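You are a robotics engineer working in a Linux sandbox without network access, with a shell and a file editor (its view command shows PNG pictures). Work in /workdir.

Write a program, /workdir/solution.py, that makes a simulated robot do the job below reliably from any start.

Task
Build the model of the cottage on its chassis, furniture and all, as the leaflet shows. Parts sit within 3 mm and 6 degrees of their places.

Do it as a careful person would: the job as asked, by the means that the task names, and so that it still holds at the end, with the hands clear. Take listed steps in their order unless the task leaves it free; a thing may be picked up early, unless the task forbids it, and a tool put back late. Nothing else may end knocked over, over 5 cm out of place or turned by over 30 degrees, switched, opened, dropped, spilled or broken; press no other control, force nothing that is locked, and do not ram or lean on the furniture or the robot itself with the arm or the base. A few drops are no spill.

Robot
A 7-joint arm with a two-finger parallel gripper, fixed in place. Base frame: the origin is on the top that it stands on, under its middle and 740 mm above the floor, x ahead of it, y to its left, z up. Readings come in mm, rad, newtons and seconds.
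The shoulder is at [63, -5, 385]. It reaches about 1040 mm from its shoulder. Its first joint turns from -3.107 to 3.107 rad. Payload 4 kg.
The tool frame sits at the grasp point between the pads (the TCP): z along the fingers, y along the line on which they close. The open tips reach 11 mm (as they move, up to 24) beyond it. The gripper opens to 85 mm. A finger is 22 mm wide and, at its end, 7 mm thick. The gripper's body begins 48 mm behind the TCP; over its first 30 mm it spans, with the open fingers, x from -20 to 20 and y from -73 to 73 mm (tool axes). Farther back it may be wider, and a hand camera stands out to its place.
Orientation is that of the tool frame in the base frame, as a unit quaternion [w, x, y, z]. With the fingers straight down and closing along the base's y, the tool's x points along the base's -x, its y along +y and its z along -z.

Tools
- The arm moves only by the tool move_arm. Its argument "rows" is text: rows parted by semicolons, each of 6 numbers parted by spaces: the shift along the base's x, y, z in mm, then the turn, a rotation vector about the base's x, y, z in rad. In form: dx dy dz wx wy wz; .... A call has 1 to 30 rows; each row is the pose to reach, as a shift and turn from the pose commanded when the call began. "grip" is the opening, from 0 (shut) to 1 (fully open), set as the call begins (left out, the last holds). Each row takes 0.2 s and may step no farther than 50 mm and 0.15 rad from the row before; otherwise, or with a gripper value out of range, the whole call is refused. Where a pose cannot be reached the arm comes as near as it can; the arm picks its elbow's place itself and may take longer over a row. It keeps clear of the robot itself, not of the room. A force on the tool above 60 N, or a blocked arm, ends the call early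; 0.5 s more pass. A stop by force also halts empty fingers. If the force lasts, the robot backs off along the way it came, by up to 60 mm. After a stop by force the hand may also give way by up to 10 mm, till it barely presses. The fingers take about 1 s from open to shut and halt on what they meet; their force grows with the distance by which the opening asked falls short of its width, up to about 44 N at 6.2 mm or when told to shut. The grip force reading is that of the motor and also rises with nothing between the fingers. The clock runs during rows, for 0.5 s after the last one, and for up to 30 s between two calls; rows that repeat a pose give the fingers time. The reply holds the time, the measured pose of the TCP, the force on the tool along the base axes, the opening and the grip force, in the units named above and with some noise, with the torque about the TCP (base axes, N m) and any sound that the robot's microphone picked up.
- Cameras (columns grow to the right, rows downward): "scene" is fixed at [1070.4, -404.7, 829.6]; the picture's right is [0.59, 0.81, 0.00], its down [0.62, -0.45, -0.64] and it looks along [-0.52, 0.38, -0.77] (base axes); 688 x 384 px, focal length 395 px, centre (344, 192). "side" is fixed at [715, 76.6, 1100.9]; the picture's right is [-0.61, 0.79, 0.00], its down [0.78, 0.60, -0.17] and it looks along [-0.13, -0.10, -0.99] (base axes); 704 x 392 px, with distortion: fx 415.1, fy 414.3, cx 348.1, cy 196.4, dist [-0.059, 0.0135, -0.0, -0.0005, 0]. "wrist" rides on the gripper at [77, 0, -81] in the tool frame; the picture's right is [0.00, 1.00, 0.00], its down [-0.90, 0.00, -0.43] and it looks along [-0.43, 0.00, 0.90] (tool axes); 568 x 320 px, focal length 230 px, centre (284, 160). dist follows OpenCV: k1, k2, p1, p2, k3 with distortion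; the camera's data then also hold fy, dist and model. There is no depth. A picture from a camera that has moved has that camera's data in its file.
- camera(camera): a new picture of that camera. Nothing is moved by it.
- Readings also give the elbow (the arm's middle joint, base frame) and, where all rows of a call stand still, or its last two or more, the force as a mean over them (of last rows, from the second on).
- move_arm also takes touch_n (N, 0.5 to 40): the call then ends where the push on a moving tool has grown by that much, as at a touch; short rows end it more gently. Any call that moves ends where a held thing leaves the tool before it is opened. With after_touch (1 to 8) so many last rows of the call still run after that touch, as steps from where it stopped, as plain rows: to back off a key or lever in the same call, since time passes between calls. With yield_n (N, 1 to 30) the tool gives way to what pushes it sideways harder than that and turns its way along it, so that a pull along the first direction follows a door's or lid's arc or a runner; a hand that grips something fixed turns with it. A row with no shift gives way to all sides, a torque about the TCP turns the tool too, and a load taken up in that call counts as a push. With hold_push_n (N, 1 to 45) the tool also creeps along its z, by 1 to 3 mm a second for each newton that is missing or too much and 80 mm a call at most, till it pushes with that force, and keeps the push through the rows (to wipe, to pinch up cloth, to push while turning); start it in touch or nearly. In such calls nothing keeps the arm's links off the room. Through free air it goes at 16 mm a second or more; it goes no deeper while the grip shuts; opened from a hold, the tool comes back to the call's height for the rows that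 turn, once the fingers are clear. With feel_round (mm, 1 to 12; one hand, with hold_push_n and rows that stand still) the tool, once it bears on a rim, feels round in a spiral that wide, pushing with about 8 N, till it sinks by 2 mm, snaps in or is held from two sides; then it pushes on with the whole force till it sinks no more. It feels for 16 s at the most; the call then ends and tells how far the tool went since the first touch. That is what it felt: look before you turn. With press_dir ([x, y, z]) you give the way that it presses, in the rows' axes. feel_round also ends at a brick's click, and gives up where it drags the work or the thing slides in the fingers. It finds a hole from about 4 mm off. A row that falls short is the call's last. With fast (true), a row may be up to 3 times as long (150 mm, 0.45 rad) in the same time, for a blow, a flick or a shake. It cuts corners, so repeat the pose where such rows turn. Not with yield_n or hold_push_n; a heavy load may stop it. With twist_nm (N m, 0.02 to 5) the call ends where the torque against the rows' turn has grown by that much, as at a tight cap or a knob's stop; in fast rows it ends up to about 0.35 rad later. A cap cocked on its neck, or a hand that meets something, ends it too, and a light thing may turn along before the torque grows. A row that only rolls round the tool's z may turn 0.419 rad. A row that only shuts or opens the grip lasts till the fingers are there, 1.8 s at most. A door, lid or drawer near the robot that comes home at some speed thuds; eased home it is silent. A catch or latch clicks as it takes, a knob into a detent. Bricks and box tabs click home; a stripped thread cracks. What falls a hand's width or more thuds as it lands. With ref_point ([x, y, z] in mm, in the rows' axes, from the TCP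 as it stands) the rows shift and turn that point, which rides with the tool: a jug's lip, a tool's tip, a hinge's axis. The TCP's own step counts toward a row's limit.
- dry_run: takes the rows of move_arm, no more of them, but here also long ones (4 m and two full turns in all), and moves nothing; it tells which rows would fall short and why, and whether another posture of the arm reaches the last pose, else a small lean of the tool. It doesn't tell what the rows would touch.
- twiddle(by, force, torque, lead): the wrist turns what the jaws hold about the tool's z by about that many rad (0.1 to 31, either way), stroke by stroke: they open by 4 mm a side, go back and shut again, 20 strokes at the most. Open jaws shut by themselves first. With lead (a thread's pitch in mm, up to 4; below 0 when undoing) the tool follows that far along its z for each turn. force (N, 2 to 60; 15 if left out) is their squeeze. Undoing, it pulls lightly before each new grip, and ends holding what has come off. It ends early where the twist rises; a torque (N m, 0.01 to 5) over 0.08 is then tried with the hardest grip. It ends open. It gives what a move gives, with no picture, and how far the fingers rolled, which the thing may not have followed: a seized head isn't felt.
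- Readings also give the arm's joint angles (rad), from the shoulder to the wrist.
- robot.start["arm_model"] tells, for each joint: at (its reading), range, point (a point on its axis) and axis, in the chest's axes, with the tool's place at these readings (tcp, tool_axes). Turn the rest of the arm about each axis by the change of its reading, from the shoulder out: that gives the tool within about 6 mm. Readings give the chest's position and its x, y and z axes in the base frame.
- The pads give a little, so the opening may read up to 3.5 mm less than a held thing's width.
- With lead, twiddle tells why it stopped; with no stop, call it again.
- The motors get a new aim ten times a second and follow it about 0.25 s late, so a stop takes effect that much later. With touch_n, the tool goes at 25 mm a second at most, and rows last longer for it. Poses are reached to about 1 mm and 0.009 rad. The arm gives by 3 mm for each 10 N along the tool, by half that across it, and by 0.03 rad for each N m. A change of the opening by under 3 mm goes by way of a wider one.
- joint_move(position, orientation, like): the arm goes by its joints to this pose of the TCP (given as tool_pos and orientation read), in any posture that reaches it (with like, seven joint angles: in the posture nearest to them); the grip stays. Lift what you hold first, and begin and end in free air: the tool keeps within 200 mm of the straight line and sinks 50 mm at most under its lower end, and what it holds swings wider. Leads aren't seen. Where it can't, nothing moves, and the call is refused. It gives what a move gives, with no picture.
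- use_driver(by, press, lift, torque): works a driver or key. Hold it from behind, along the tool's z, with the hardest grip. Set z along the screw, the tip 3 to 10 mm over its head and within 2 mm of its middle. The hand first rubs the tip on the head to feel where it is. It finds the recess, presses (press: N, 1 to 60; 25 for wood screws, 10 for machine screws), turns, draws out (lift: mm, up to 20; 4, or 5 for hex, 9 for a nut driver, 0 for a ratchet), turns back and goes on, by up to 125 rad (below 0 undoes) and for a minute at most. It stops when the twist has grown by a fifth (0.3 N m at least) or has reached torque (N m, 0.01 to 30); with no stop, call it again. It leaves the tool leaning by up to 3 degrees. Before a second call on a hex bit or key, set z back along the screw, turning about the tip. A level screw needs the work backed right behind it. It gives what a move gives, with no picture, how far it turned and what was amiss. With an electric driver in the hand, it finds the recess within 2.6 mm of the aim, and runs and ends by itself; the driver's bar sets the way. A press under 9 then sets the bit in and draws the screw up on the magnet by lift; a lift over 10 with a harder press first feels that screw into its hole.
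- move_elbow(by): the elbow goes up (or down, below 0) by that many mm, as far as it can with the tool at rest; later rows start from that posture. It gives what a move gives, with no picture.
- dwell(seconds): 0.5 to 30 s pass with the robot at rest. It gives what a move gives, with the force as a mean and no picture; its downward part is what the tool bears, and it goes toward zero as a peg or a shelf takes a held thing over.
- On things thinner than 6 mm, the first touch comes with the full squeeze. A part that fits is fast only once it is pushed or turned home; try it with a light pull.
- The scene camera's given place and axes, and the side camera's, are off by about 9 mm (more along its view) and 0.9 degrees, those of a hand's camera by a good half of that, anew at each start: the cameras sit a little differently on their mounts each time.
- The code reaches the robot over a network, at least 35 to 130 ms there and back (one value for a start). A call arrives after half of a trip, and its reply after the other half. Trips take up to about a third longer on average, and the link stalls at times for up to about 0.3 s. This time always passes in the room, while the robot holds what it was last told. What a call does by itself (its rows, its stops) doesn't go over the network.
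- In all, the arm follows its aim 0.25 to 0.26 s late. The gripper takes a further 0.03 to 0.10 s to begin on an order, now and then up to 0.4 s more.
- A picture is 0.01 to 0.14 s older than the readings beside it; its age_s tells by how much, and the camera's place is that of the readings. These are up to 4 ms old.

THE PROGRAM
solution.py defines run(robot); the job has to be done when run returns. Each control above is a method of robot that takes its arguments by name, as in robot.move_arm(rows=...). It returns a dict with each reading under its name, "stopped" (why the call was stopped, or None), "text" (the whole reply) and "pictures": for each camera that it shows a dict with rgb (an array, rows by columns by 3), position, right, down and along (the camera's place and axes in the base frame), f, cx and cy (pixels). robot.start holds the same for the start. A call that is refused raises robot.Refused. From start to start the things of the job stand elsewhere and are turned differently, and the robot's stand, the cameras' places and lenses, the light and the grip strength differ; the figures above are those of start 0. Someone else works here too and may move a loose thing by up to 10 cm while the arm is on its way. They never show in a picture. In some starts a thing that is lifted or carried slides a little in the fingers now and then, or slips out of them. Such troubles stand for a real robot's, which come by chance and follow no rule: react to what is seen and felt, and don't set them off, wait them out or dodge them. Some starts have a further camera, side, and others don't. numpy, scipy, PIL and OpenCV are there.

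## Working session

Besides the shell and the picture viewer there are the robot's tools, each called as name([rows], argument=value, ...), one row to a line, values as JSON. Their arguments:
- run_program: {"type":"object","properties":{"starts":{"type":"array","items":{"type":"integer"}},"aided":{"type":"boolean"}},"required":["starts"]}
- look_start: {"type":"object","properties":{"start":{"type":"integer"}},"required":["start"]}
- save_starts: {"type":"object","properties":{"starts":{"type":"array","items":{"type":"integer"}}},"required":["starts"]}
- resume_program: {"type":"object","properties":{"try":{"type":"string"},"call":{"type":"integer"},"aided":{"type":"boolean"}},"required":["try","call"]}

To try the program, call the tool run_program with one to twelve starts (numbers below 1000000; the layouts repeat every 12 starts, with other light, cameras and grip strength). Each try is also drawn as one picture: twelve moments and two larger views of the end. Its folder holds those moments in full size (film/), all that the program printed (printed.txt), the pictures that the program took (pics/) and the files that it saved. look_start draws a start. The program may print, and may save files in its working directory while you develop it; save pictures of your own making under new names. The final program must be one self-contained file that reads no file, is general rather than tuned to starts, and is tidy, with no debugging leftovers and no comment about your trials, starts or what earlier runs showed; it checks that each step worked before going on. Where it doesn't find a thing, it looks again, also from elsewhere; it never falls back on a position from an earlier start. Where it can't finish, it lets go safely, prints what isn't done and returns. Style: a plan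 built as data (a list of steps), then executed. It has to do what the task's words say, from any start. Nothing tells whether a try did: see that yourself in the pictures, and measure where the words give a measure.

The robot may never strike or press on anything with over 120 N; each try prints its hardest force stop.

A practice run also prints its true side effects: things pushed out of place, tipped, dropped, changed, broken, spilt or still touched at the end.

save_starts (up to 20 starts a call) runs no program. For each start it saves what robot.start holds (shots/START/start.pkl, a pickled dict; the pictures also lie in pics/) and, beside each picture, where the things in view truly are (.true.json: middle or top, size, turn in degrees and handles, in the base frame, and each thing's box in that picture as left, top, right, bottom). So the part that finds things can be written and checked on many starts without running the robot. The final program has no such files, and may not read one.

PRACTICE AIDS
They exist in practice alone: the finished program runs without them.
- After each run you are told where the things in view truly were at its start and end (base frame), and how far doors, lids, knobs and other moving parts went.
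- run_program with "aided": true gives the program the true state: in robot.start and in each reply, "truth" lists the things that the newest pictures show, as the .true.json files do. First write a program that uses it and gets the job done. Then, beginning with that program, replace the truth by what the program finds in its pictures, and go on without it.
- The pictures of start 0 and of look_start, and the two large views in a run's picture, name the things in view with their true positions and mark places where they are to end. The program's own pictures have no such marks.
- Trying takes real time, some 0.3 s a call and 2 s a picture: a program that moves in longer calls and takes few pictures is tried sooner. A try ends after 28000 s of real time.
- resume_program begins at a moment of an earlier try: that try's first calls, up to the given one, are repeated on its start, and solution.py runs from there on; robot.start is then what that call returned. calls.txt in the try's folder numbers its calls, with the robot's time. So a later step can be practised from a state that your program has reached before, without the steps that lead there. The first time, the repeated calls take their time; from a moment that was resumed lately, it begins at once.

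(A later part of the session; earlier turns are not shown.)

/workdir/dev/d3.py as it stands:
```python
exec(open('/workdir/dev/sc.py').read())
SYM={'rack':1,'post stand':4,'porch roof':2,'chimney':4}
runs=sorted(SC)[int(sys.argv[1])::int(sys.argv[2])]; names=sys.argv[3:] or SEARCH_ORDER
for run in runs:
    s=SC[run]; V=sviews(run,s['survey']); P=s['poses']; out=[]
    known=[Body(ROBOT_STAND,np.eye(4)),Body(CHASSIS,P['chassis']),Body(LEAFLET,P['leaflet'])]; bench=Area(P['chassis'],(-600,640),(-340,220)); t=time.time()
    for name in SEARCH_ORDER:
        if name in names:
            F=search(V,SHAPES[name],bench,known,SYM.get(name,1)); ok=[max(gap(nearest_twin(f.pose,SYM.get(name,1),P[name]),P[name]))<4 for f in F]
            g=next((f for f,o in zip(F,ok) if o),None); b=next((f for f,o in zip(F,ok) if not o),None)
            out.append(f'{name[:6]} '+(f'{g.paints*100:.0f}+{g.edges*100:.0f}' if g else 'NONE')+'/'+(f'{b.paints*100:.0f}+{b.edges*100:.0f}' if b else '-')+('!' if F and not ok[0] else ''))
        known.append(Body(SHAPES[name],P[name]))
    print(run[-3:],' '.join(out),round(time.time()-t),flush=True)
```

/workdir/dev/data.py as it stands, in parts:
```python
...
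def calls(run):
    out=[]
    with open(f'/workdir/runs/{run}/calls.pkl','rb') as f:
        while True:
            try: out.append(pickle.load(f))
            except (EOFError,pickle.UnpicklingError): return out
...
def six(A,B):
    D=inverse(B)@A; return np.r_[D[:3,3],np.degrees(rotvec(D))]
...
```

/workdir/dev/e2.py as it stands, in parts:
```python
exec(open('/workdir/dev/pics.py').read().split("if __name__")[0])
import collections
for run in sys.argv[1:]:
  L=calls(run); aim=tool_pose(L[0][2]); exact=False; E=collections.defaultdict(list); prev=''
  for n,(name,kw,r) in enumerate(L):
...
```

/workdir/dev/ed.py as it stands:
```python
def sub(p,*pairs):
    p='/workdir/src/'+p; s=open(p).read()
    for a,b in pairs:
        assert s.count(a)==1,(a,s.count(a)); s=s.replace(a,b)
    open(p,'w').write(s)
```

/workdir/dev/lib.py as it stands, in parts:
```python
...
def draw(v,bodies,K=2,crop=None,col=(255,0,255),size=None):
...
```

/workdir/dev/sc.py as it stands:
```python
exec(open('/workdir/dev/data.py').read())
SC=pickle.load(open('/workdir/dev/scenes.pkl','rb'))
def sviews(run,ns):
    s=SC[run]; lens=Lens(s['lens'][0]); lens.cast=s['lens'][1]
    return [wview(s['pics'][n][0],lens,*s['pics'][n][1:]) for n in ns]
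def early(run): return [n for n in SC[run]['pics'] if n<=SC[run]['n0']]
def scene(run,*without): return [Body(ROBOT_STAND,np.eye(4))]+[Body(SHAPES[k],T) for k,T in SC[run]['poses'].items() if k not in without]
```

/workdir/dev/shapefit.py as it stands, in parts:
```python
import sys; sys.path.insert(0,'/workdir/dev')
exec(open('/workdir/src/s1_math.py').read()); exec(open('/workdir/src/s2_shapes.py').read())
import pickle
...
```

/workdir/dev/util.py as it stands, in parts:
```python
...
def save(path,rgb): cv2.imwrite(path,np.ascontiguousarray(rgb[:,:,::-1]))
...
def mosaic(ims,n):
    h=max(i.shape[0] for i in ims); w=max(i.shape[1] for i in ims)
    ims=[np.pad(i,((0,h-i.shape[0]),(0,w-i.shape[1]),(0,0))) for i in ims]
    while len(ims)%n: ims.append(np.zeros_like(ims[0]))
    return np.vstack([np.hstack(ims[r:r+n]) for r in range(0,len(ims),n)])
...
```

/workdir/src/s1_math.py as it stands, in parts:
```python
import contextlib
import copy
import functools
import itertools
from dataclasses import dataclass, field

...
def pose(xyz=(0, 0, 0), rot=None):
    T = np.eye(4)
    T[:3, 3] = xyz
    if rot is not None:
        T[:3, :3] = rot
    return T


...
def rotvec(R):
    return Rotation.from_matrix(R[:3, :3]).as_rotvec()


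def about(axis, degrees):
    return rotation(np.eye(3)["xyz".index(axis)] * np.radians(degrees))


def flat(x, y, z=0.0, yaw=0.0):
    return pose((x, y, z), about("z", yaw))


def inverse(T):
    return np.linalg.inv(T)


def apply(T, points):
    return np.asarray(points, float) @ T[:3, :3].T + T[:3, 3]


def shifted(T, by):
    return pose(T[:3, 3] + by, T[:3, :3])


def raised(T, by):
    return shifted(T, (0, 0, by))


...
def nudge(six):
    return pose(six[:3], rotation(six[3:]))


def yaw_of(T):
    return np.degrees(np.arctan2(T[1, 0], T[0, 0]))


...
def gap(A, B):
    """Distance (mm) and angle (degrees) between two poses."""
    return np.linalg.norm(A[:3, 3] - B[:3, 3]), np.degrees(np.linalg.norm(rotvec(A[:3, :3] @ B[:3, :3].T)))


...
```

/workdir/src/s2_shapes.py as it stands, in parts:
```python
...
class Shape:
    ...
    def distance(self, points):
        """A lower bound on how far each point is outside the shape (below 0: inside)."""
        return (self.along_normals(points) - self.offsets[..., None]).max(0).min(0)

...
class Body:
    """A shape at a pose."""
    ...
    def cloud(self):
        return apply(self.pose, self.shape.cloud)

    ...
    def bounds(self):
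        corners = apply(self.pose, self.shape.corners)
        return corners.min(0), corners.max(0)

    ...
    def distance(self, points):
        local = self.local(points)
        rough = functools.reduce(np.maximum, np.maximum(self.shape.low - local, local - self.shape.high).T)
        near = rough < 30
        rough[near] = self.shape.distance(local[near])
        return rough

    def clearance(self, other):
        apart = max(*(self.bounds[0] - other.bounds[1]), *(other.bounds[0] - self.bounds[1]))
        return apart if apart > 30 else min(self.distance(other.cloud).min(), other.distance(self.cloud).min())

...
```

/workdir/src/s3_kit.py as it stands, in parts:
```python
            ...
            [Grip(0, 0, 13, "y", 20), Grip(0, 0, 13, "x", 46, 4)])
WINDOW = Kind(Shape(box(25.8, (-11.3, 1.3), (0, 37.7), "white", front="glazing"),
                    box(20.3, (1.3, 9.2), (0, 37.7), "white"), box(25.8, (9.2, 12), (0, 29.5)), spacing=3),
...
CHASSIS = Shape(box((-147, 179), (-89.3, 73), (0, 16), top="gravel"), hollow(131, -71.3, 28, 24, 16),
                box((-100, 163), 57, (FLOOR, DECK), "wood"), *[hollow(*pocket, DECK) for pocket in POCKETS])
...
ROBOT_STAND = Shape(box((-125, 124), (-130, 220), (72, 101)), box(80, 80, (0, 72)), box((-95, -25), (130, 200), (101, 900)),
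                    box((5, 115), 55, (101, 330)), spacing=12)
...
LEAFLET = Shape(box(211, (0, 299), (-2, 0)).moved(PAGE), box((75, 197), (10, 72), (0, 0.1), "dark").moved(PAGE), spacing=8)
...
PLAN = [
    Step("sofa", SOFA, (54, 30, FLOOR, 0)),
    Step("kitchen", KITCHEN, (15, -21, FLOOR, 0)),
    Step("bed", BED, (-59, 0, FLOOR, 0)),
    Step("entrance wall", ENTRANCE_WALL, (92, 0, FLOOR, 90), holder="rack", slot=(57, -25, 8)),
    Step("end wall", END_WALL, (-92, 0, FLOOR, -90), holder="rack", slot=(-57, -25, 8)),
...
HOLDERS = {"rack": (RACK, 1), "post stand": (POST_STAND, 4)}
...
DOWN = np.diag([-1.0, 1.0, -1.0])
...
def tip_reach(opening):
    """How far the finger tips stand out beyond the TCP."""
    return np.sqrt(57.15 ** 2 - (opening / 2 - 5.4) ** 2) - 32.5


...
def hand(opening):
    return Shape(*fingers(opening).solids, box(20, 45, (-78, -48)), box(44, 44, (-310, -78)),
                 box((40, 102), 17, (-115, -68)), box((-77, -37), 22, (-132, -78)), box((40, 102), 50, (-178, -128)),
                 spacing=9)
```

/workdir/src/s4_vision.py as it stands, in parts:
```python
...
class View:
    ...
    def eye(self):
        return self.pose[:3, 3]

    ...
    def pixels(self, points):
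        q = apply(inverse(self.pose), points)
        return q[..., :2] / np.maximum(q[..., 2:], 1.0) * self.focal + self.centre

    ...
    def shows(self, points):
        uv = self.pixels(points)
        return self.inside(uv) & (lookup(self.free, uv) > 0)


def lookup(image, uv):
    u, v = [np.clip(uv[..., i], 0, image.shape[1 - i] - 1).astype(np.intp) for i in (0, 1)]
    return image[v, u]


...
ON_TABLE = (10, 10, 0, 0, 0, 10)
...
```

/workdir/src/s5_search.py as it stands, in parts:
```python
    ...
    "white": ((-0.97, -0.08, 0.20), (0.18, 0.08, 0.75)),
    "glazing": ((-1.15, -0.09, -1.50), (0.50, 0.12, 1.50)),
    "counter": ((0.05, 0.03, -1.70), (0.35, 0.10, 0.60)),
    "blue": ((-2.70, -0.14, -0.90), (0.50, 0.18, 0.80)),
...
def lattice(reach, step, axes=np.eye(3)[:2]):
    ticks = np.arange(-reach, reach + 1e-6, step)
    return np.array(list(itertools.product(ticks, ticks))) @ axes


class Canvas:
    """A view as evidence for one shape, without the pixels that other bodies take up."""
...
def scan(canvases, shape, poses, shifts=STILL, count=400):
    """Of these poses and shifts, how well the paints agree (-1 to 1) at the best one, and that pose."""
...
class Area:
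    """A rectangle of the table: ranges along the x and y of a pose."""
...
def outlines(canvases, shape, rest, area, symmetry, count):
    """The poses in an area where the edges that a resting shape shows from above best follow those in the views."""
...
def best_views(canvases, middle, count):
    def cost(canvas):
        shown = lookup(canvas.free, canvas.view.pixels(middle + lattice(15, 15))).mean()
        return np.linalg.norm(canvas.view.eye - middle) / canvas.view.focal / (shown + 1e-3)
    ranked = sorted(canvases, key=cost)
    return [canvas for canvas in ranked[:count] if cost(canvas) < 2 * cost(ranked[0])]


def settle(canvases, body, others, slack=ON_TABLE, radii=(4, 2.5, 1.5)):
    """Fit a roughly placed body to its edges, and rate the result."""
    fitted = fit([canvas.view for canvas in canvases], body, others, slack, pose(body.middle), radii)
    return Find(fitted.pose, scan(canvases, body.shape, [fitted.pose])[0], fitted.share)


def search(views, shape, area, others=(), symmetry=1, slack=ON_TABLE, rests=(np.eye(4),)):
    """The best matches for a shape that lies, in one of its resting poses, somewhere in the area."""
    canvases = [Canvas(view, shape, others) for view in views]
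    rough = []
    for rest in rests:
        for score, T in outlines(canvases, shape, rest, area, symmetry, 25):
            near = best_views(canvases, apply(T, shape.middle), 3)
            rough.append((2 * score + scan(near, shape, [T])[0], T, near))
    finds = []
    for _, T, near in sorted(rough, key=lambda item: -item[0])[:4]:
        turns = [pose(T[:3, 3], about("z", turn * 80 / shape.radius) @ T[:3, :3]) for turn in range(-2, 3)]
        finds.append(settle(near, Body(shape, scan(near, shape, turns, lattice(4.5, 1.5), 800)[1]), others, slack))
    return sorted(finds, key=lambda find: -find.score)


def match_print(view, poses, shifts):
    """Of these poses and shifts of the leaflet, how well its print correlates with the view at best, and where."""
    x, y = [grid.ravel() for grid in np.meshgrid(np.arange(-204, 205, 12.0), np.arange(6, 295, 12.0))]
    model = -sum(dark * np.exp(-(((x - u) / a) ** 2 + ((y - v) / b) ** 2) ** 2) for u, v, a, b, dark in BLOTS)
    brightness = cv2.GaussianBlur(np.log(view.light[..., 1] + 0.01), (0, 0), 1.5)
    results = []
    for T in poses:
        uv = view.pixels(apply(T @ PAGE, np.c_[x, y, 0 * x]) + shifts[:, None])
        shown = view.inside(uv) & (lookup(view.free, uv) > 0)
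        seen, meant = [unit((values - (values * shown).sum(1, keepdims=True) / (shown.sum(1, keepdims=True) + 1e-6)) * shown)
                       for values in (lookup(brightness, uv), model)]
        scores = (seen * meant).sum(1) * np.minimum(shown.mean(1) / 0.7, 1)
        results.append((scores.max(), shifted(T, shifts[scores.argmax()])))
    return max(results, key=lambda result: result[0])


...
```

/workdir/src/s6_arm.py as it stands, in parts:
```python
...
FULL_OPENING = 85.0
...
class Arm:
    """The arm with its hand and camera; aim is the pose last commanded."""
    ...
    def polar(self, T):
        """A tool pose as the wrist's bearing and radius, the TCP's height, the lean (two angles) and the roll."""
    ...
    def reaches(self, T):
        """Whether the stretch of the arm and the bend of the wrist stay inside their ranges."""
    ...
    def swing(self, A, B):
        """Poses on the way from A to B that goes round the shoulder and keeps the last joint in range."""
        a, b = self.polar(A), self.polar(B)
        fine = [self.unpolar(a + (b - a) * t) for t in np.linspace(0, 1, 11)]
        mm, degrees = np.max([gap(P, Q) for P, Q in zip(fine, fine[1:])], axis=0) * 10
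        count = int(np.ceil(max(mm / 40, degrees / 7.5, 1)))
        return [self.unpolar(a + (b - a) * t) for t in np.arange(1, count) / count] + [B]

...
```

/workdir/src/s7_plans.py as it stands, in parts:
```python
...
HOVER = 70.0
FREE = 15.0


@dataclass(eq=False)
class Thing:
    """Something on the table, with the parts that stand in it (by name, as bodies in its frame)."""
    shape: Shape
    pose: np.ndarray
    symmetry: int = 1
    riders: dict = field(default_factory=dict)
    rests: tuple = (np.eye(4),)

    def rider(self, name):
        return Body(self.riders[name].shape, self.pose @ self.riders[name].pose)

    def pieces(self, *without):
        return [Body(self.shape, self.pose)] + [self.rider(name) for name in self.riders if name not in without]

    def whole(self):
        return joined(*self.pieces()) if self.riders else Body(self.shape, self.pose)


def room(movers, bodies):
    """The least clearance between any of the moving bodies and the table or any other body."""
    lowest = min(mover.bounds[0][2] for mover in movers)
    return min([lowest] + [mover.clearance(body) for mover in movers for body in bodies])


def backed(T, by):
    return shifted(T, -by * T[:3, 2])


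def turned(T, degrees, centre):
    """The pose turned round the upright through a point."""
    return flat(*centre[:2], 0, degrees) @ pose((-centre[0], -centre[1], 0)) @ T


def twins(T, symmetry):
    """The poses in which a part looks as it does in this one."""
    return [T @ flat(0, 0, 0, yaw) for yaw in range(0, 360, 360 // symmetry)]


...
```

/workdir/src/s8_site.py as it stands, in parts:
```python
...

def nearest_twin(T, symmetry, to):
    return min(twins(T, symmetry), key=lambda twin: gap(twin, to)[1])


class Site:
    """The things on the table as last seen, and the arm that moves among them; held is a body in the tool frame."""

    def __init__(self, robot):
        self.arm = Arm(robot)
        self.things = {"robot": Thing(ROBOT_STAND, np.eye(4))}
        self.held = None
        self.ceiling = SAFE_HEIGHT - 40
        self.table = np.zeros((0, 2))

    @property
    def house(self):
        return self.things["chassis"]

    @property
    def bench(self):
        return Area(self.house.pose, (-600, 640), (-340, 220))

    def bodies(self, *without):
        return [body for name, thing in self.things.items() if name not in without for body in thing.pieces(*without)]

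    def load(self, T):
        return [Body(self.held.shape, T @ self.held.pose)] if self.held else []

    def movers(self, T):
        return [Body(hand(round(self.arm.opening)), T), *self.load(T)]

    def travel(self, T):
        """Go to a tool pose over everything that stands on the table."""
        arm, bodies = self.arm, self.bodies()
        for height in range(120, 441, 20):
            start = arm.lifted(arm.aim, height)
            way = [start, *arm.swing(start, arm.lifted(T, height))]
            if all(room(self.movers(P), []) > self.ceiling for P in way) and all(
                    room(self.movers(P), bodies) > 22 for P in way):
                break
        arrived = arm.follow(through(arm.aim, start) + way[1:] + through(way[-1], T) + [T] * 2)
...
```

```bash
cd /workdir; python - <<'E'
exec(open('/workdir/dev/ed.py').read())
sub('s5_search.py',('''    "glazing": ((-1.15, -0.09, -1.50), (0.50, 0.12, 1.50)),\n''',''))
sub('s3_kit.py',('front="glazing"','front="other"'))
E
for r in 139 143 136; do grep -h -E " locate (window|chimney|porch roof) " runs/014_start$r/trace.txt | awk '{k=$3; if(c[k]++<1 || 0) print}' | cut -c1-100; grep -h -E " locate (window|chimney|porch roof) " runs/014_start$r/trace.txt | tail -1;  done
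python - <<'E'
exec(open('/workdir/dev/sc.py').read())
for run in ('014_start139','014_start143'):
    L=calls(run); last=None
    for n,(k,kw,r) in enumerate(L[:200]):
        for t in r.get('truth') or []:
            if t['name']=='outset window' and t['centre']!=last: print(run,n,t['centre'],t['yaw']); last=t['centre']
    print({k:SC[run]['poses'][k][:2,3] for k in ('window','chimney')},SC[run]['survey'])
E
```

```text
#44 locate porch roof 0.58 0.63 1.02 [361.81 40.87 0.00] 112.58 14
#48 locate window 0.04 0.74 0.47 [484.11 -199.74 0.00] 101.78 16
#64 locate chimney 0.32 0.51 0.64 [414.36 -328.51 0.00] 109.57 24
#72 locate chimney 0.32 0.51 0.68 [414.36 -328.51 0.00] 109.57 28
#38 locate porch roof 0.56 0.74 1.14 [414.55 62.60 0.00] -96.58 11
#42 locate window 0.02 0.65 0.54 [182.10 -217.37 0.00] -152.07 13
#54 locate chimney 0.18 0.72 0.55 [489.26 -29.47 0.00] 154.06 19
#64 locate chimney 0.23 0.66 0.54 [489.16 -29.29 0.00] 153.25 23
#47 locate porch roof 0.72 0.60 1.25 [300.49 616.24 0.00] 95.66 15
#55 locate window 0.14 0.54 0.52 [444.88 416.57 0.00] 59.80 19
#71 locate chimney 0.24 0.65 0.38 [454.10 567.65 0.00] 174.34 27
#103 locate window 0.22 0.57 0.35 [445.00 416.15 0.00] 59.70 14
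014_start139 0 [484.0, -201.0, 19.0] 102.0
{'window': array([ 484., -201.]), 'chimney': array([ 414.36, -328.51])} [18, 20, 22, 24, 26, 28, 30, 32, 34, 36]
014_start143 0 [183.0, -217.0, 19.0] -152.0
{'window': array([ 183., -217.]), 'chimney': array([489.16, -29.29])} [18, 20, 22, 24, 26, 28, 30, 32, 34, 36]
```

```bash
cd /workdir; python - <<'E'
s=open('src/s5_search.py').read()
a=s.index('def search('); b=s.index('def match_print')
s=s[:a]+'''def search(views, shape, area, others=(), symmetry=1):
    """The best matches for a shape that stands upright on the table somewhere in the area."""
    canvases = [Canvas(view, shape, others) for view in views]
    rough = []
    for score, T in outlines(canvases, shape, np.eye(4), area, symmetry, 30):
        body = Body(shape, T)
        if all(body.clearance(other) > -6 for other in others):
            near = best_views(canvases, body.middle, 3)
            rough.append((2 * score + scan(near, shape, [T])[0], near, body))
    finds = [settle(near, body, others) for _, near, body in sorted(rough, key=lambda item: -item[0])[:5]]
    return sorted(finds, key=lambda find: -find.score)


'''+s[b:]
s=s.replace('slack=ON_TABLE, radii=(4, 2.5, 1.5)):\n    """Fit a roughly','slack=ON_TABLE, radii=(5, 2.5, 1.5)):\n    """Fit a roughly')
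open('src/s5_search.py','w').write(s)
E
(python dev/d3.py 0 2 > /tmp/o0 & python dev/d3.py 1 2 > /tmp/o1; wait); cat /tmp/o0 /tmp/o1
```

```text
121 rack 38+75/6+41 main r 23+74/16+53 post s 54+80/2+29 porch  58+69/16+31 bed 34+83/11+63 sofa 59+82/42+52 steps 44+76/31+39 window 47+79/40+61 kitche 41+79/5+42 chimne 37+79/9+39 18
133 rack 36+71/2+37 main r 13+71/6+57 post s 57+83/5+29 porch  58+69/13+31 bed 34+83/10+63 sofa 58+83/44+50 steps 50+79/35+33 window 48+86/44+60 kitche 41+82/5+41 chimne 34+76/10+42 17
135 rack 37+75/8+43 main r 12+68/6+53 post s 54+79/-1+26 porch  60+73/6+27 bed 39+85/-6+36 sofa 53+79/37+32 steps 45+86/31+39 window 54+85/45+58 kitche -12+69/-11+37 chimne 24+80/-1+27 22
137 rack 34+61/-1+28 main r 45+60/36+44 post s 66+73/25+23 porch  67+63/22+15 bed 32+85/-10+30 sofa 49+71/36+25 steps 49+78/30+29 window 54+74/49+43 kitche 36+70/3+34 chimne 14+74/9+27 24
139 rack 39+76/5+42 main r 19+70/11+59 post s 54+88/36+44 porch  61+73/24+33 bed 46+89/8+59 sofa 57+71/37+31 steps 48+80/37+42 window 45+82/38+47 kitche 35+78/17+25 chimne NONE/29+80! 19
141 rack 40+70/7+38 main r 23+67/14+57 post s 64+72/31+33 porch  65+64/46+45 bed 39+87/1+44 sofa 58+79/26+40 steps 61+80/47+47 window 47+86/44+50 kitche 21+77/-0+39 chimne 30+61/13+23 20
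143 rack 42+82/13+52 main r 15+72/9+59 post s 51+84/5+24 porch  58+74/54+53 bed 35+85/-11+40 sofa 50+83/36+34 steps 46+81/23+41 window 9+85/11+59 kitche 46+82/7+41 chimne 27+75/-6+22 19
132 rack 43+69/2+37 main r 22+65/13+54 post s 60+79/9+25 porch  65+67/14+26 bed 37+83/2+37 sofa 59+84/27+52 steps 56+77/35+32 window 43+81/38+53 kitche 44+78/3+44 chimne 2+63/11+33 18
134 rack 44+70/3+41 main r 22+62/14+52 post s 58+80/31+43 porch  63+73/19+17 bed 41+84/8+30 sofa 61+82/31+38 steps 49+83/16+49 window 58+77/48+39 kitche 48+81/8+34 chimne 29+69/12+36 17
136 rack 33+57/-3+33 main r 40+51/32+37 post s 60+78/8+21 porch  NONE/54+62! bed 33+79/-2+24 sofa 61+72/39+27 steps 56+66/49+27 window 43+72/36+42 kitche 26+72/4+30 chimne 30+65/2+26 22
138 rack 41+75/-7+37 main r 24+76/16+65 post s 60+85/17+45 porch  64+64/19+26 bed 36+79/-13+36 sofa 62+77/39+38 steps 54+76/38+46 window 51+80/43+46 kitche 30+80/-5+36 chimne 23+60/-1+34 25
140 rack 48+75/10+45 main r 20+70/9+74 post s 52+86/22+45 porch  64+56/41+72 bed 44+83/-1+32 sofa 54+78/30+36 steps 41+76/29+45 window 39+80/38+46 kitche 46+84/9+43 chimne 31+78/10+20 18
142 rack 45+81/8+46 main r 23+68/6+81 post s 59+79/30+40 porch  64+81/49+42 bed 22+84/4+61 sofa 57+69/28+51 steps 49+81/11+42 window 53+82/43+49 kitche 40+85/16+32 chimne 37+74/13+29 21
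```

```bash
cd /workdir; cat > dev/d4.py <<'E'
exec(open('/workdir/dev/sc.py').read())
ims=[]
for run in ('014_start140','014_start142','014_start137'):
    s=SC[run]; V=sviews(run,s['survey']); P=s['poses']; name='main roof'
    known=[Body(ROBOT_STAND,np.eye(4)),Body(CHASSIS,P['chassis']),Body(LEAFLET,P['leaflet']),Body(SHAPES['rack'],P['rack'])]; bench=Area(P['chassis'],(-600,640),(-340,220))
    F=search(V,SHAPES[name],bench,known)
    for f in F[:3]: print(run,round(f.paints,2),round(f.edges,2),six(f.pose,P[name]))
    b=Body(SHAPES[name],P[name]); C=best_views([Canvas(v,b.shape,known) for v in V],b.middle,3)
    ims+=[draw(c.view,[Body(b.shape,F[0].pose)],crop=b,size=300) for c in C[:2]]
    ims+=[draw(v,[],crop=b,size=300) for v in sviews(run,s['hover'][name])]
save('/tmp/a.png',mosaic(ims,3))
E
python dev/d4.py; grep -A40 "===== main roof" runs/014_start137/trace.txt | cut -c1-170 | head -24; grep "locate main" runs/014_start137/trace.txt
```

```text
014_start140 0.2 0.7 [-0.49  0.47  0.    0.    0.   -0.48]
014_start140 0.09 0.74 [-396.53  251.09    0.      0.      0.     -3.12]
014_start140 0.13 0.53 [ -0.93   0.38   0.     0.     0.   179.65]
014_start142 0.23 0.68 [-0.22 -0.54  0.    0.    0.   -0.64]
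014_start142 0.06 0.81 [-177.88  275.11    0.      0.      0.    -33.71]
014_start142 0.06 0.81 [-177.88  275.11    0.      0.      0.    146.29]
014_start137 0.45 0.6 [ 0.78  0.03  0.    0.    0.   -0.01]
014_start137 0.36 0.44 [  0.56   0.08   0.     0.     0.   179.99]
014_start137 0.19 0.39 [-44.55   0.07   0.     0.     0.   179.96]
#505 ===== main roof 1136.80
#505 plan 0.00 44 0 [0.00 0.00 0.00] False
#507 travel 140 13 True
#508 sight main roof 0.51 209 0.31 [-0.10 -0.20 0.00 0.00 0.00 -0.16]
#510 grip True [-0.57 0.35 0.19 0.24 0.08 -0.09] 43.80 44
#511 hold 0.52 0.51 157 [0.33 -0.24 -1.15 -0.21 -0.09 -0.01] true [-0.60 -0.40 -0.40 0.20 0.00]
#513 lifted True 43.80 [0.1, 0.1, -1.0]
#514 hold 0.53 0.53 157 [0.25 -0.28 -1.14 -0.25 -0.03 -0.02] true [-0.30 0.20 -0.00 0.20 0.00]
#515 travel 220 13 True
#516 hold 0.48 0.52 157 [0.27 -0.26 -0.50 0.08 -0.67 0.07] true [0.00 -0.30 0.20 0.20 0.00]
#516 sight chassis 0.30 436 -0.18 [-0.40 -0.37 0.00 0.00 0.00 -0.00]
#517 travel 120 5 True
#519 travel 120 14 True
#521 travel 120 4 True
#523 travel 120 4 True
#525 travel 120 5 True
#527 travel 120 8 True
#529 travel 120 8 True
#532 travel 120 38 True
#534 travel 120 4 True
#536 travel 120 8 True
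#537 locate chassis -0.36 0.21 -0.40 [308.76 341.12 0.00] 89.87 10
#538 travel 120 18 True
#539 locate chassis -0.36 0.21 -0.42 [308.76 341.12 0.00] 89.87 11
#38 locate main roof 0.49 0.60 0.85 [227.98 696.79 0.00] 88.99 10
#40 locate main roof 0.47 0.56 0.78 [227.97 696.67 0.00] 88.94 11
```

View /tmp/a.png

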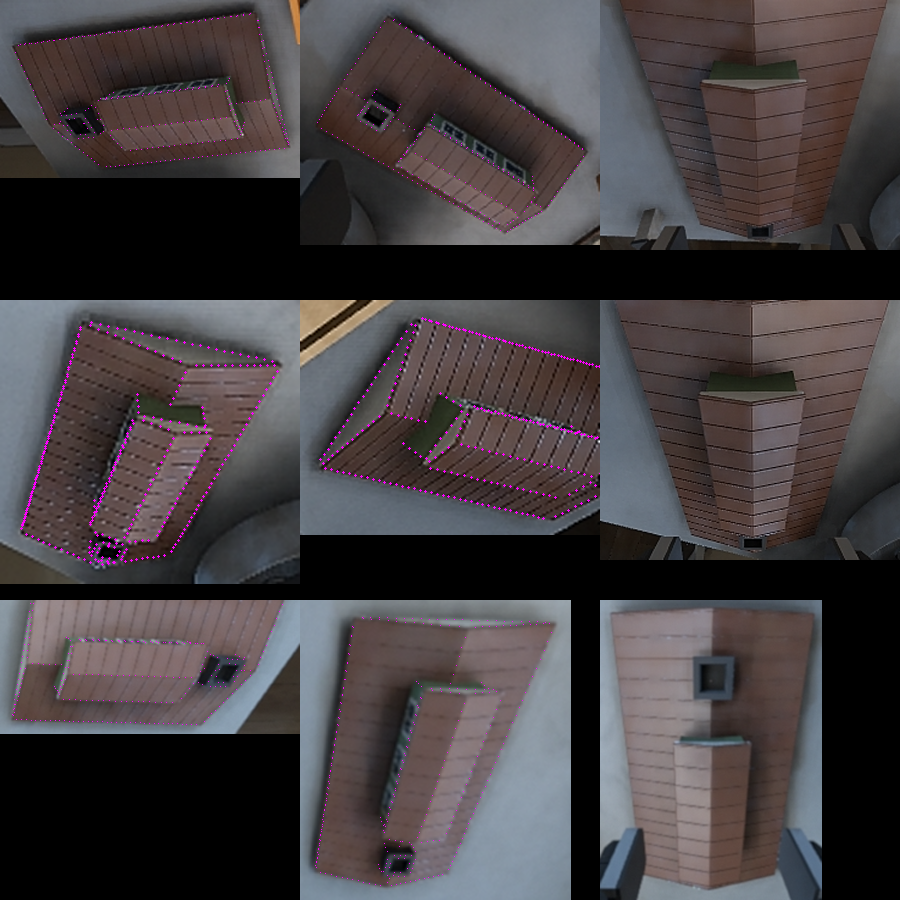

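```bash
cd /workdir; cat > dev/l1.py <<'E'
exec(open('/workdir/dev/sc.py').read())
ims=[]
for run in ['014_start132','014_start133','014_start134','014_start136','014_start137','014_start139']:
    s=SC[run]; H=s['poses']['chassis']; V=sviews(run,early(run)[:18]); k=.45
    X,Y=np.meshgrid(np.arange(-700,700,1/k),np.arange(560,-400,-1/k)); P=apply(H,np.c_[X.ravel(),Y.ravel(),0*X.ravel()])
    best=np.full(len(P),1e9); im=np.zeros((len(P),3),np.uint8)
    sp=calls(run)[2][2]['pictures']['scene'] if 0 else None
    for v in V:
        q=apply(inverse(v.pose),P); d=np.linalg.norm(P[:,:2]-v.eye[:2],axis=1); m=v.shows(P)&(q[:,2]>0)&(d<best); best[m]=d[m]; im[m]=lookup(rgb(v),v.pixels(P[m]))
    im=im.reshape(*X.shape,3).copy(); px=lambda p:((apply(inverse(H),p)[:,:2]*(1,-1)+(700,560))*k).astype(np.int32)
    for b in scene(run): cv2.polylines(im,[cv2.convexHull(px(apply(b.pose,b.shape.corners)))],True,(255,255,0),1)
    a=np.linspace(0,6.3,60)
    for r in (300,700): cv2.polylines(im,[px(np.c_[63+r*np.cos(a),r*np.sin(a),0*a])],False,(255,0,0),1)
    ims.append(im)
save('/tmp/a.png',mosaic(ims,2))
E
python dev/l1.py
```

```text
(no output)
```

View /tmp/a.png

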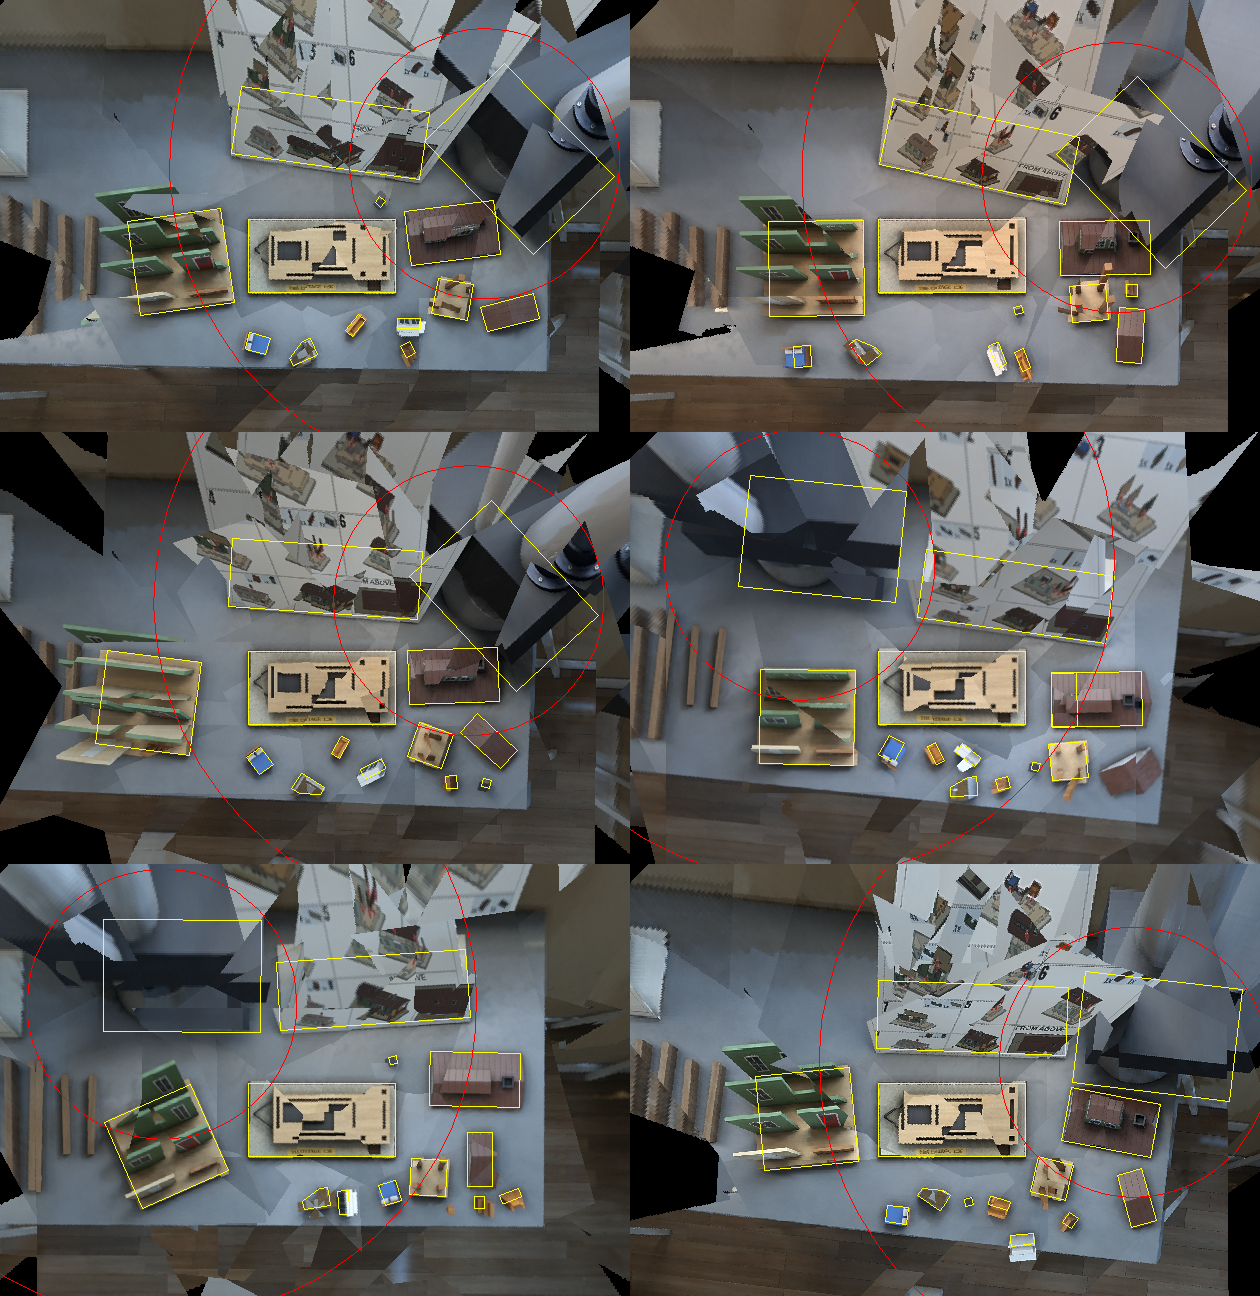

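```bash
cd /workdir; cp -r src bak/src_0315; python - <<'E'
s=open('src/s7_plans.py').read()
a=s.index('@dataclass(eq=False)\nclass Hold')
head=s[:a].replace('    rests: tuple = (np.eye(4),)\n','').replace('FREE = 15.0\n','FREE = 15.0\nWIDEST = 79.0\nMOST_LEAN = 70.0\n')
head+='''def nearest_twin(T, symmetry, to):
    return min(twins(T, symmetry), key=lambda twin: gap(twin, to)[1])


def lean_of(tool):
    return np.degrees(np.arccos(np.clip(-tool[2, 2], -1, 1)))


@dataclass(eq=False)
class Hold:
    """A way to hold a part: the tool's pose in the part's frame, the width between the pads, how much wider they
    open for it, and the angle by which the closing fingers turn the part where it stands."""
    tool: np.ndarray
    width: float
    cost: float
    spare: float = 16.0
    skew: float = 0.0

    @property
    def wide(self):
        return int(min(self.width + self.spare + abs(self.skew), FULL_OPENING))

    @property
    def loose(self):
        return int(min(self.width + 6, FULL_OPENING))

    def aligned(self, part):
        return turned(part.pose, self.skew, part.middle) if self.skew else part.pose

    def grasp(self, part):
        return self.aligned(part) @ self.tool

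    def centred(self, seen):
        """A part's pose in the tool frame, with only those departures from this hold that the pads allow."""
        off = seen @ self.tool
        return nudge(np.r_[off[:3, 3] * (1, 0, 1), rotvec(off) * (0, 1, 0)]) @ inverse(self.tool)


def tool_axes(axis, flip, lean):
    """The tool's axes in a part's frame, with the pads closing along one of the part's axes."""
    closing = {"x": about("z", 90), "y": np.eye(3), "z": about("x", 90)}[axis]
    return closing @ about("z", flip) @ about("y", lean) @ DOWN


@functools.lru_cache(maxsize=None)
def holds(kind):
    """The holds with which a part can be set into its place."""
    found = []
    for grip, flip, lean in itertools.product(kind.grips, (0, 180), range(-60, 61, 5)):
        R = tool_axes(grip.axis, flip, lean)
        tips = np.array([grip.x, grip.y, grip.tips + 11 * abs(np.sin(np.radians(lean)))]) + 8 * R[:, 2] * (1, 1, 0)
        found += [Hold(twin @ pose(tips - R[:, 2] * tip_reach(grip.width), R), grip.width, grip.cost)
                  for twin in twins(np.eye(4), 4)[:1 + (kind.symmetry == 4)]]
    return found


def pinches(kind):
    """Points round which the pads may meet opposite faces of a part, each with the axis and the width."""
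    shape = kind.shape
    yield from ((np.array([grip.x, grip.y, grip.tips + 8]), grip.axis, grip.width) for grip in kind.grips)
    size = shape.high - shape.low
    ticks = [np.linspace(10 - span / 2, span / 2 - 10, 3 + 2 * (span > 100)) if span > 22 else [0] for span in size]
    for k in np.flatnonzero(size <= WIDEST):
        for shift in itertools.product(*[[0] if i == k else along for i, along in enumerate(ticks)]):
            yield shape.middle + shift, "xyz"[k], size[k]


@functools.lru_cache(maxsize=None)
def odd_holds(kind):
    """Holds from all round, for a part that has fallen over."""
    pad = np.array([(x, 0, z) for x in np.arange(-10, 11, 2.0) for z in np.arange(-23, 0, 2.0)])
    found = []
    for (point, axis, width), lean, bite in itertools.product(pinches(kind), range(0, 360, 15), (8, 2, -1, -4, -8)):
        R = tool_axes(axis, 0, lean)
        tips = pose(point + R[:, 2] * bite, R)
        touch = np.all([kind.shape.distance(apply(tips, pad + (0, side * (width / 2 - 2.1), 0))) < 0
                        for side in (1, -1)], axis=0)
        if touch.sum() >= 5:
            lever = np.linalg.norm(np.cross(apply(tips, pad[touch].mean(0)) - kind.shape.middle, R[:, 1]))
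            found += [Hold(backed(tips, tip_reach(width)) @ flat(0, 0, 0, flip), width,
                           10 + lever / 4 + 150 / touch.sum(), spare=11) for flip in (0, 180)]
    return found


def rests(shape):
    """The poses in which a part can be stood on the table, each with the quarter turns it takes to right it."""
    size = shape.high - shape.low
    for k, degrees in ((0, 0), (0, 90), (0, -90), (1, 90), (1, -90)):
        R = about("xy"[k], degrees)
        corners = (shape.corners - shape.middle) @ R.T
        feet = corners[corners[:, 2] < corners[:, 2].min() + 0.5, :2]
        if not degrees or min(*feet.max(0), *-feet.min(0)) > 2:
            yield bool(degrees) + bool(degrees and size[k] > WIDEST), pose((0, 0, -corners[:, 2].min()) - R @ shape.middle, R)


@dataclass(eq=False)
class Carry:
    """How a part gets from where it lies to a goal: the hold, the shift that frees it for the lift, its end pose."""
    hold: Hold
    dodge: np.ndarray
    goal: np.ndarray
    relay: bool = False


class Planner:
    """Finds carries for a part among the other bodies: to one of its goal poses, or first to a stop on the table."""

    def __init__(self, arm, kind, part, goals, bodies, table):
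        self.arm, self.kind, self.part, self.goals, self.bodies = arm, kind, part, goals, bodies
        self.table = ConvexHull(table).equations
        self.rests = list(rests(kind.shape))
        for name in ("room_to_take", "room_to_leave", "way_out", "stops", "leads_on"):
            setattr(self, name, functools.lru_cache(maxsize=None)(getattr(self, name)))

    def plan(self):
        return self.direct(self.part, 32) or self.relay() or self.direct(self.part, np.inf)

    def room_to_take(self, part, hold):
        """The hand's clearance on its way to a hold; 0 where it has too little, or does not reach."""
        grasp, least = hold.grasp(part), np.inf
        if not (self.arm.reaches(grasp) and self.arm.reaches(backed(grasp, HOVER))):
            return 0
        for by, bodies in ((0, []), (0, [part]), (0, self.bodies), (25, [part, *self.bodies]), (HOVER, self.bodies)):
            least = min(least, room([Body(hand(hold.wide), backed(grasp, by))], bodies))
            if least < 1.8:
                return 0
        return least * (room([Body(hand(int(hold.width)), grasp)], self.bodies) > 0.5)

    def room_to_leave(self, end, hold):
        """The hand's clearance where it lets go of a part and backs off; 0 where it has too little."""
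        release, least = end.pose @ hold.tool, np.inf
        if not all(self.arm.reaches(raised(release, rise)) for rise in (0, 45, 90)):
            return 0
        for T in (release, raised(release, 30), backed(release, 30), backed(release, HOVER)):
            least = min(least, room([Body(hand(hold.loose), T)], self.bodies))
            if least < 1.5:
                return 0
        return least

    def way_out(self, part, hold):
        """The shortest level shift after which the held part can be lifted straight up, or None."""
        for dodge in sorted(lattice(75, 15), key=np.linalg.norm):
            poses = [shifted(raised(hold.aligned(part), rise), dodge * share)
                     for rise, share in ((60, 1), (40, 1), (FREE + 8, 1), (FREE + 4, 0.5), (85, 1), (110, 1))]
            needs = [3 if dodge.any() else min(3, part.clearance(body) - 1) for body in self.bodies]
            if all(self.arm.reaches(T @ hold.tool) for T in poses[:-2]) and all(
                    room([Body(hand(int(hold.width)), T @ hold.tool)], self.bodies) > 3
                    and all(Body(part.shape, T).clearance(body) > need for body, need in zip(self.bodies, needs))
                    for T in poses):
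                return dodge
        return None

    def strain(self, part, hold, end):
        """What a carry costs for its tight places and for the turning of the wrist; inf where it is not open."""
        least = self.room_to_leave(end, hold)
        least = least and min(least, self.room_to_take(part, hold))
        if not least or self.way_out(part, hold) is None:
            return np.inf
        rolls = np.array([self.arm.polar(T)[5] for T in (self.arm.aim, hold.grasp(part), end.pose @ hold.tool)])
        return (3 * max(6 - least, 0) + 0.2 * np.linalg.norm(self.way_out(part, hold))
                + 0.004 * np.abs(np.diff(rolls)).sum() + 0.3 * (np.abs(rolls[1:]) - 160).clip(0).sum())

    def offers(self, part, some_holds, ends):
        """Pairs of a hold and an end pose (given with a cost of its own), in order of cost and lean."""
        found = []
        for hold in some_holds:
            first = lean_of(hold.grasp(part))
            for cost, T in ends if first <= MOST_LEAN else ():
                if (last := lean_of(T @ hold.tool)) <= MOST_LEAN:
                    found.append((cost + hold.cost + 0.2 * (first + last), hold, T))
        return sorted(found, key=lambda offer: offer[0])

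    def direct(self, part, limit):
        """The cheapest carry straight to a goal, or None if there is none under the limit."""
        best = None
        for price, hold, _ in self.offers(part, holds(self.kind), [(0, self.goals[0].pose)]):
            for goal in self.goals:
                if price < limit and (cost := price + self.strain(part, hold, goal)) < limit:
                    limit, best = cost, Carry(hold, self.way_out(part, hold), goal.pose)
        return best

    def stops(self, index):
        """The part in one of its rests, on the roomiest spots of the table, turned all ways."""
        shape, spots = self.kind.shape, self.arm.shoulder * (1, 1, 0) + lattice(725, 25)
        inside = -(spots[:, :2] @ self.table[:, :2].T + self.table[:, 2]).max(1)
        free = np.min([body.distance(spots + (0, 0, z)) for body in self.bodies for z in (8, 80)], axis=0)
        merit = (np.minimum(free, 80) + np.minimum(inside, 30) - 0.05 * np.linalg.norm(spots - self.part.middle, axis=1)
                 - 0.1 * np.abs(np.linalg.norm((spots - self.arm.shoulder)[:, :2], axis=1) - 520))
        merit[(inside < 5) | (free < 15)] = -np.inf
        found = []
        for _ in range(8):
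            spot = spots[merit.argmax()]
            merit[np.linalg.norm(spots - spot, axis=1) < 55] = -np.inf
            for yaw in range(0, 360, 30):
                stop = Body(shape, flat(*spot[:2], 0, yaw_of(self.goals[0].pose) + yaw) @ self.rests[index][1])
                outside = (stop.cloud[:, :2] @ self.table[:, :2].T + self.table[:, 2]).max()
                if outside < 15 and all(stop.clearance(body) > 12 for body in self.bodies):
                    found.append(stop)
        return found

    def turnings(self, part, below):
        """The holds that can be had on a part, each with a rest under some rank in which it can set the part down."""
        options = [*holds(self.kind), *(odd_holds(self.kind) if part.pose[2, 2] < 0.99 else ())]
        if part.pose[2, 2] > 0.99 and part.bounds[0][2] < 2:
            options += [replace(hold, skew=skew, cost=hold.cost + 0.6 * abs(skew))
                        for hold in options for skew in (12, -12, 24, -24)]
        ends = [(60 * rank, rest) for rank, rest in self.rests if rank < below]
        for _, hold, rest in self.offers(part, options, ends):
            if room([Body(hand(hold.loose), rest @ hold.tool)], []) > 1.5 and self.room_to_take(part, hold):
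                yield hold, next(index for index, (_, T) in enumerate(self.rests) if T is rest)

    def leads_on(self, stop, rank):
        """Whether the part can be brought on from a stop: to a goal, or to a more upright rest."""
        return bool(next(self.turnings(stop, rank), None) if rank else self.direct(stop, 32))

    def relay(self):
        """A carry to the most upright stop on the table that leads on, or None."""
        part, tries = self.part, collections.Counter()
        for hold, index in self.turnings(part, 1 if part.pose[2, 2] > 0.99 else 3):
            tries[index] += 1
            stops = [(self.strain(part, hold, stop), stop) for stop in self.stops(index)] if tries[index] <= 8 else []
            for cost, stop in sorted(stops, key=lambda item: item[0])[:12]:
                if cost < np.inf and self.leads_on(stop, self.rests[index][0]):
                    return Carry(hold, self.way_out(part, hold), stop.pose, relay=True)
        return None

    def stop_for(self, hold):
        """An upright pose on the table for the part that is in the hand, or None."""
        stops = [stop for stop in self.stops(0) if self.room_to_leave(stop, hold) > 3]
        stops.sort(key=lambda stop: len(self.arm.swing(self.arm.aim, stop.pose @ hold.tool)))
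        return next((stop.pose for stop in stops[:24] if self.leads_on(stop, 0)), None)
'''
open('src/s7_plans.py','w').write(head)
exec(open('/workdir/dev/ed.py').read())
sub('s1_math.py',('import contextlib\n','import collections\nimport contextlib\n'),('import dataclass, field','import dataclass, field, replace'))
sub('s8_site.py',('''def nearest_twin(T, symmetry, to):
    return min(twins(T, symmetry), key=lambda twin: gap(twin, to)[1])


''',''))
E
cat > dev/g5.py <<'E'
exec(open('/workdir/dev/sc.py').read())
class Fake:
    def __init__(s,start): s.start=start
def setup(run):
    L0=pickle.load(open(f'/workdir/runs/{run}/calls.pkl','rb'))[2]; arm=Arm(Fake(L0)); P=dict(SC[run]['poses'])
    if run[-3:]=='136': P['porch roof']=P['chassis']@flat(550,-170,0,35)
    things={'robot':Thing(ROBOT_STAND,np.eye(4)),'chassis':Thing(CHASSIS,P['chassis']),'leaflet':Thing(LEAFLET,P['leaflet'])}
    for st in PLAN:
        if not st.holder: things[st.name]=Thing(st.kind.shape,P[st.name],st.kind.symmetry)
    for name,(shape,sym) in HOLDERS.items(): things[name]=Thing(shape,P[name],sym,{st.name:Body(st.kind.shape,flat(*st.slot)) for st in PLAN if st.holder==name})
    table=np.vstack([apply(t.pose,t.shape.corners)[:,:2] for n,t in things.items() if n not in('robot','leaflet')])
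    return arm,things,table
def steps_of(things):
    for st in PLAN:
        part=things[st.holder].rider(st.name) if st.holder else things[st.name].whole()
        if st.holder: del things[st.holder].riders[st.name]
        else: del things[st.name]
        H=things['chassis'].pose; goals=[Body(st.kind.shape,T) for T in twins(H@flat(*st.place),st.kind.symmetry)]
        yield st,part,goals,[b for t in things.values() for b in t.pieces()]
        things['chassis'].riders[st.name]=Body(st.kind.shape,flat(*st.place))
def chain(arm,st,part,goals,bodies,table):
    out=[]
    for _ in range(5):
        c=Planner(arm,st.kind,part,goals,bodies,table).plan()
        if not c: return out+['FAIL']
        out.append(f'{lean_of(c.hold.grasp(part)):.0f}/{lean_of(c.goal@c.hold.tool):.0f}'+(f's{c.hold.skew}' if c.hold.skew else '')+('d' if c.dodge.any() else '')+(f'>{np.degrees(np.arccos(np.clip(c.goal[2,2],-1,1))):.0f}' if c.relay else ''))
        if not c.relay: return out
        part=Body(part.shape,c.goal)
    return out+['LOOP']
if __name__=='__main__':
  for run in sorted(SC)[1:][int(sys.argv[1])::int(sys.argv[2])]:
    arm,things,table=setup(run); out=[]; t0=time.time()
    for st,part,goals,bodies in steps_of(things):
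        t=time.time(); c=chain(arm,st,part,goals,bodies,table); t=time.time()-t
        if len(c)>1 or c[0]!='0/0' or t>2: out.append(st.name[:6]+':'+','.join(c)+(f'({t:.0f}s)' if t>2 else ''))
    print(run[-3:],' '.join(out),round(time.time()-t0),flush=True)
E
(timeout 400 python dev/g5.py 0 2 > /tmp/o0 2>&1 & timeout 400 python dev/g5.py 1 2 > /tmp/o1 2>&1; wait); cat /tmp/o0 /tmp/o1
```

```text
132 end wa:10/10 partit:15/15 main r:25/25d steps:15/15 chimne:25/25 9
134 end wa:20/20 partit:25/25 railin:5/5 post 1:5/5 main r:30/30d steps:15/15 9
136 post 1:10/10 post 2:15/15 post 4:5/5 porch :FAIL main r:5/5 steps:15/15 10
138 end wa:10/10 partit:15/15 main r:25/25d steps:0/0>0,15/15 10
140 end wa:20/20 partit:25/25 long w:5/5 railin:5/5 main r:25/25 steps:0/0>0,20/20 8
142 bed:25/25 end wa:10/10 partit:15/15 post 1:5/5 main r:25/25 steps:15/15 5
133 bed:20/20 end wa:10/10 partit:15/15 main r:FAIL(11s) steps:15/15 chimne:5/5 19
135 end wa:5/5 partit:10/10 main r:35/35 steps:15/15 6
137 sofa:50/50s-12>0,0/0 long w:5/5 post 2:5/5 porch :25/25s12>0,25/25(3s) steps:25/25 9
139 end wa:15/15 partit:20/20 long w:5/5 main r:35/35d steps:15/15 6
141 kitche:20/20 end wa:15/15 partit:15/15 long w:5/5 main r:40/40d>0,5/5 steps:15/15 7
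143 end wa:10/10 partit:20/20 window:15/15 main r:30/30 steps:15/15 6
```

```bash
cd /workdir; cat > dev/g6.py <<'E'
exec(open('/workdir/dev/g5.py').read().split("if __name__")[0])
for run,name in (('014_start136','porch roof'),('014_start139','chimney')):
    s=SC[run]; F=search(sviews(run,s['survey']),SHAPES[name],Area(s['poses']['chassis'],(-600,640),(-340,220)),scene(run,name),2)
    s['poses'][name]=F[0].pose; print(F[0].score,F[0].pose[:3,3],yaw_of(F[0].pose),np.hypot(F[0].pose[0,3]-63,F[0].pose[1,3]),np.degrees(np.arctan2(F[0].pose[1,3],F[0].pose[0,3]-63)))
pickle.dump(SC,open('/workdir/dev/scenes.pkl','wb'))
E
python dev/g6.py; sed -i "/if run\[-3:\]=='136'/d" dev/g5.py
cat > dev/g6.py <<'E'
exec(open('/workdir/dev/g5.py').read().split("if __name__")[0])
for run,name in (('014_start136','porch roof'),('014_start133','main roof')):
    arm,things,table=setup(run)
    for st,part,goals,bodies in steps_of(things):
        if st.name!=name: continue
        p=Planner(arm,st.kind,part,goals,bodies,table); print(run,chain(arm,st,part,goals,bodies,table),part.middle,yaw_of(part.pose),goals[0].middle,yaw_of(goals[0].pose))
        ok=[h for h in holds(st.kind) if p.room_to_take(part,h)]
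        print(len(ok),[(round(lean_of(h.tool)),round(p.room_to_take(part,h)),p.way_out(part,h) is not None,round(p.room_to_leave(goals[0],h))) for h in ok][:20])
        print(len(p.stops(0)),len(list(p.turnings(part,1))),[(round(lean_of(h.tool))) for h in holds(st.kind) if p.room_to_leave(goals[0],h)][:20])
        print([round(part.clearance(b)) for b in bodies])
E
python dev/g6.py; grep -E "main roof|chassis" runs/014_start133/trace.txt | grep -E "locate|TROUBLE|=====" | cut -c1-150
```

```text
1.1528699273431264 [437.21 773.43   0.  ] -146.87553007326682 859.2004199513723 64.18060503348411
1.0833450553426922 [ 410.36 -329.39    0.  ] 108.90618195264868 478.7091518100069 -43.478892523655766
014_start136 ['40/40s-24>0', '0/0'] [437.21 773.43  14.25] -146.87553007326682 [278.69 478.39 121.75] 95.89
0 []
20 6 [50, 45, 40, 35, 30, 25, 20, 15, 10, 5, 0, 5, 10, 15, 20, 25, 30, 35, 40, 45]
[488, 173, 286, 310, 393, 261, 444, 376, 260, 270, 202, 208, 198, 250, 240, 313, 215, 43, 192, 131, 543, 20]
014_start133 ['FAIL'] [190.   95.   26.6] 137.0 [ 453.11 -144.97  134.1 ] 136.22
14 [(35, 3, False, 16), (30, 7, False, 16), (30, 7, False, 16), (35, 7, False, 16), (40, 7, False, 15), (35, 7, False, 16), (35, 7, False, 16), (40, 7, False, 15), (45, 5, False, 15), (30, 3, False, 16), (30, 7, False, 16), (35, 7, False, 16), (25, 7, False, 17), (30, 7, False, 16)]
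4 54 [45, 40, 35, 30, 25, 20, 15, 10, 5, 0, 5, 10, 15, 20, 25, 30, 35, 35, 30, 25]
[19, 76, 89, 116, 161, 50, 183, 133, 112, 95, 100, 49, 64, 78, 94, 148, 54, 32, 21, 109, 232, 17]
#36 locate main roof 0.19 0.71 0.69 [189.26 94.65 0.00] 136.54 10
#38 locate main roof 0.20 0.68 0.64 [189.34 94.60 0.00] 136.53 11
#40 locate main roof 0.18 0.64 0.55 [189.46 94.67 0.00] 136.48 12
#42 locate main roof 0.18 0.62 0.61 [189.45 94.58 0.00] 136.31 13
#44 locate main roof 0.18 0.61 0.61 [189.46 94.53 0.00] 136.32 14
#149 locate chassis 0.37 0.92 0.54 [418.74 -105.60 0.00] 136.29 10
#482 ===== main roof 1019.60
```

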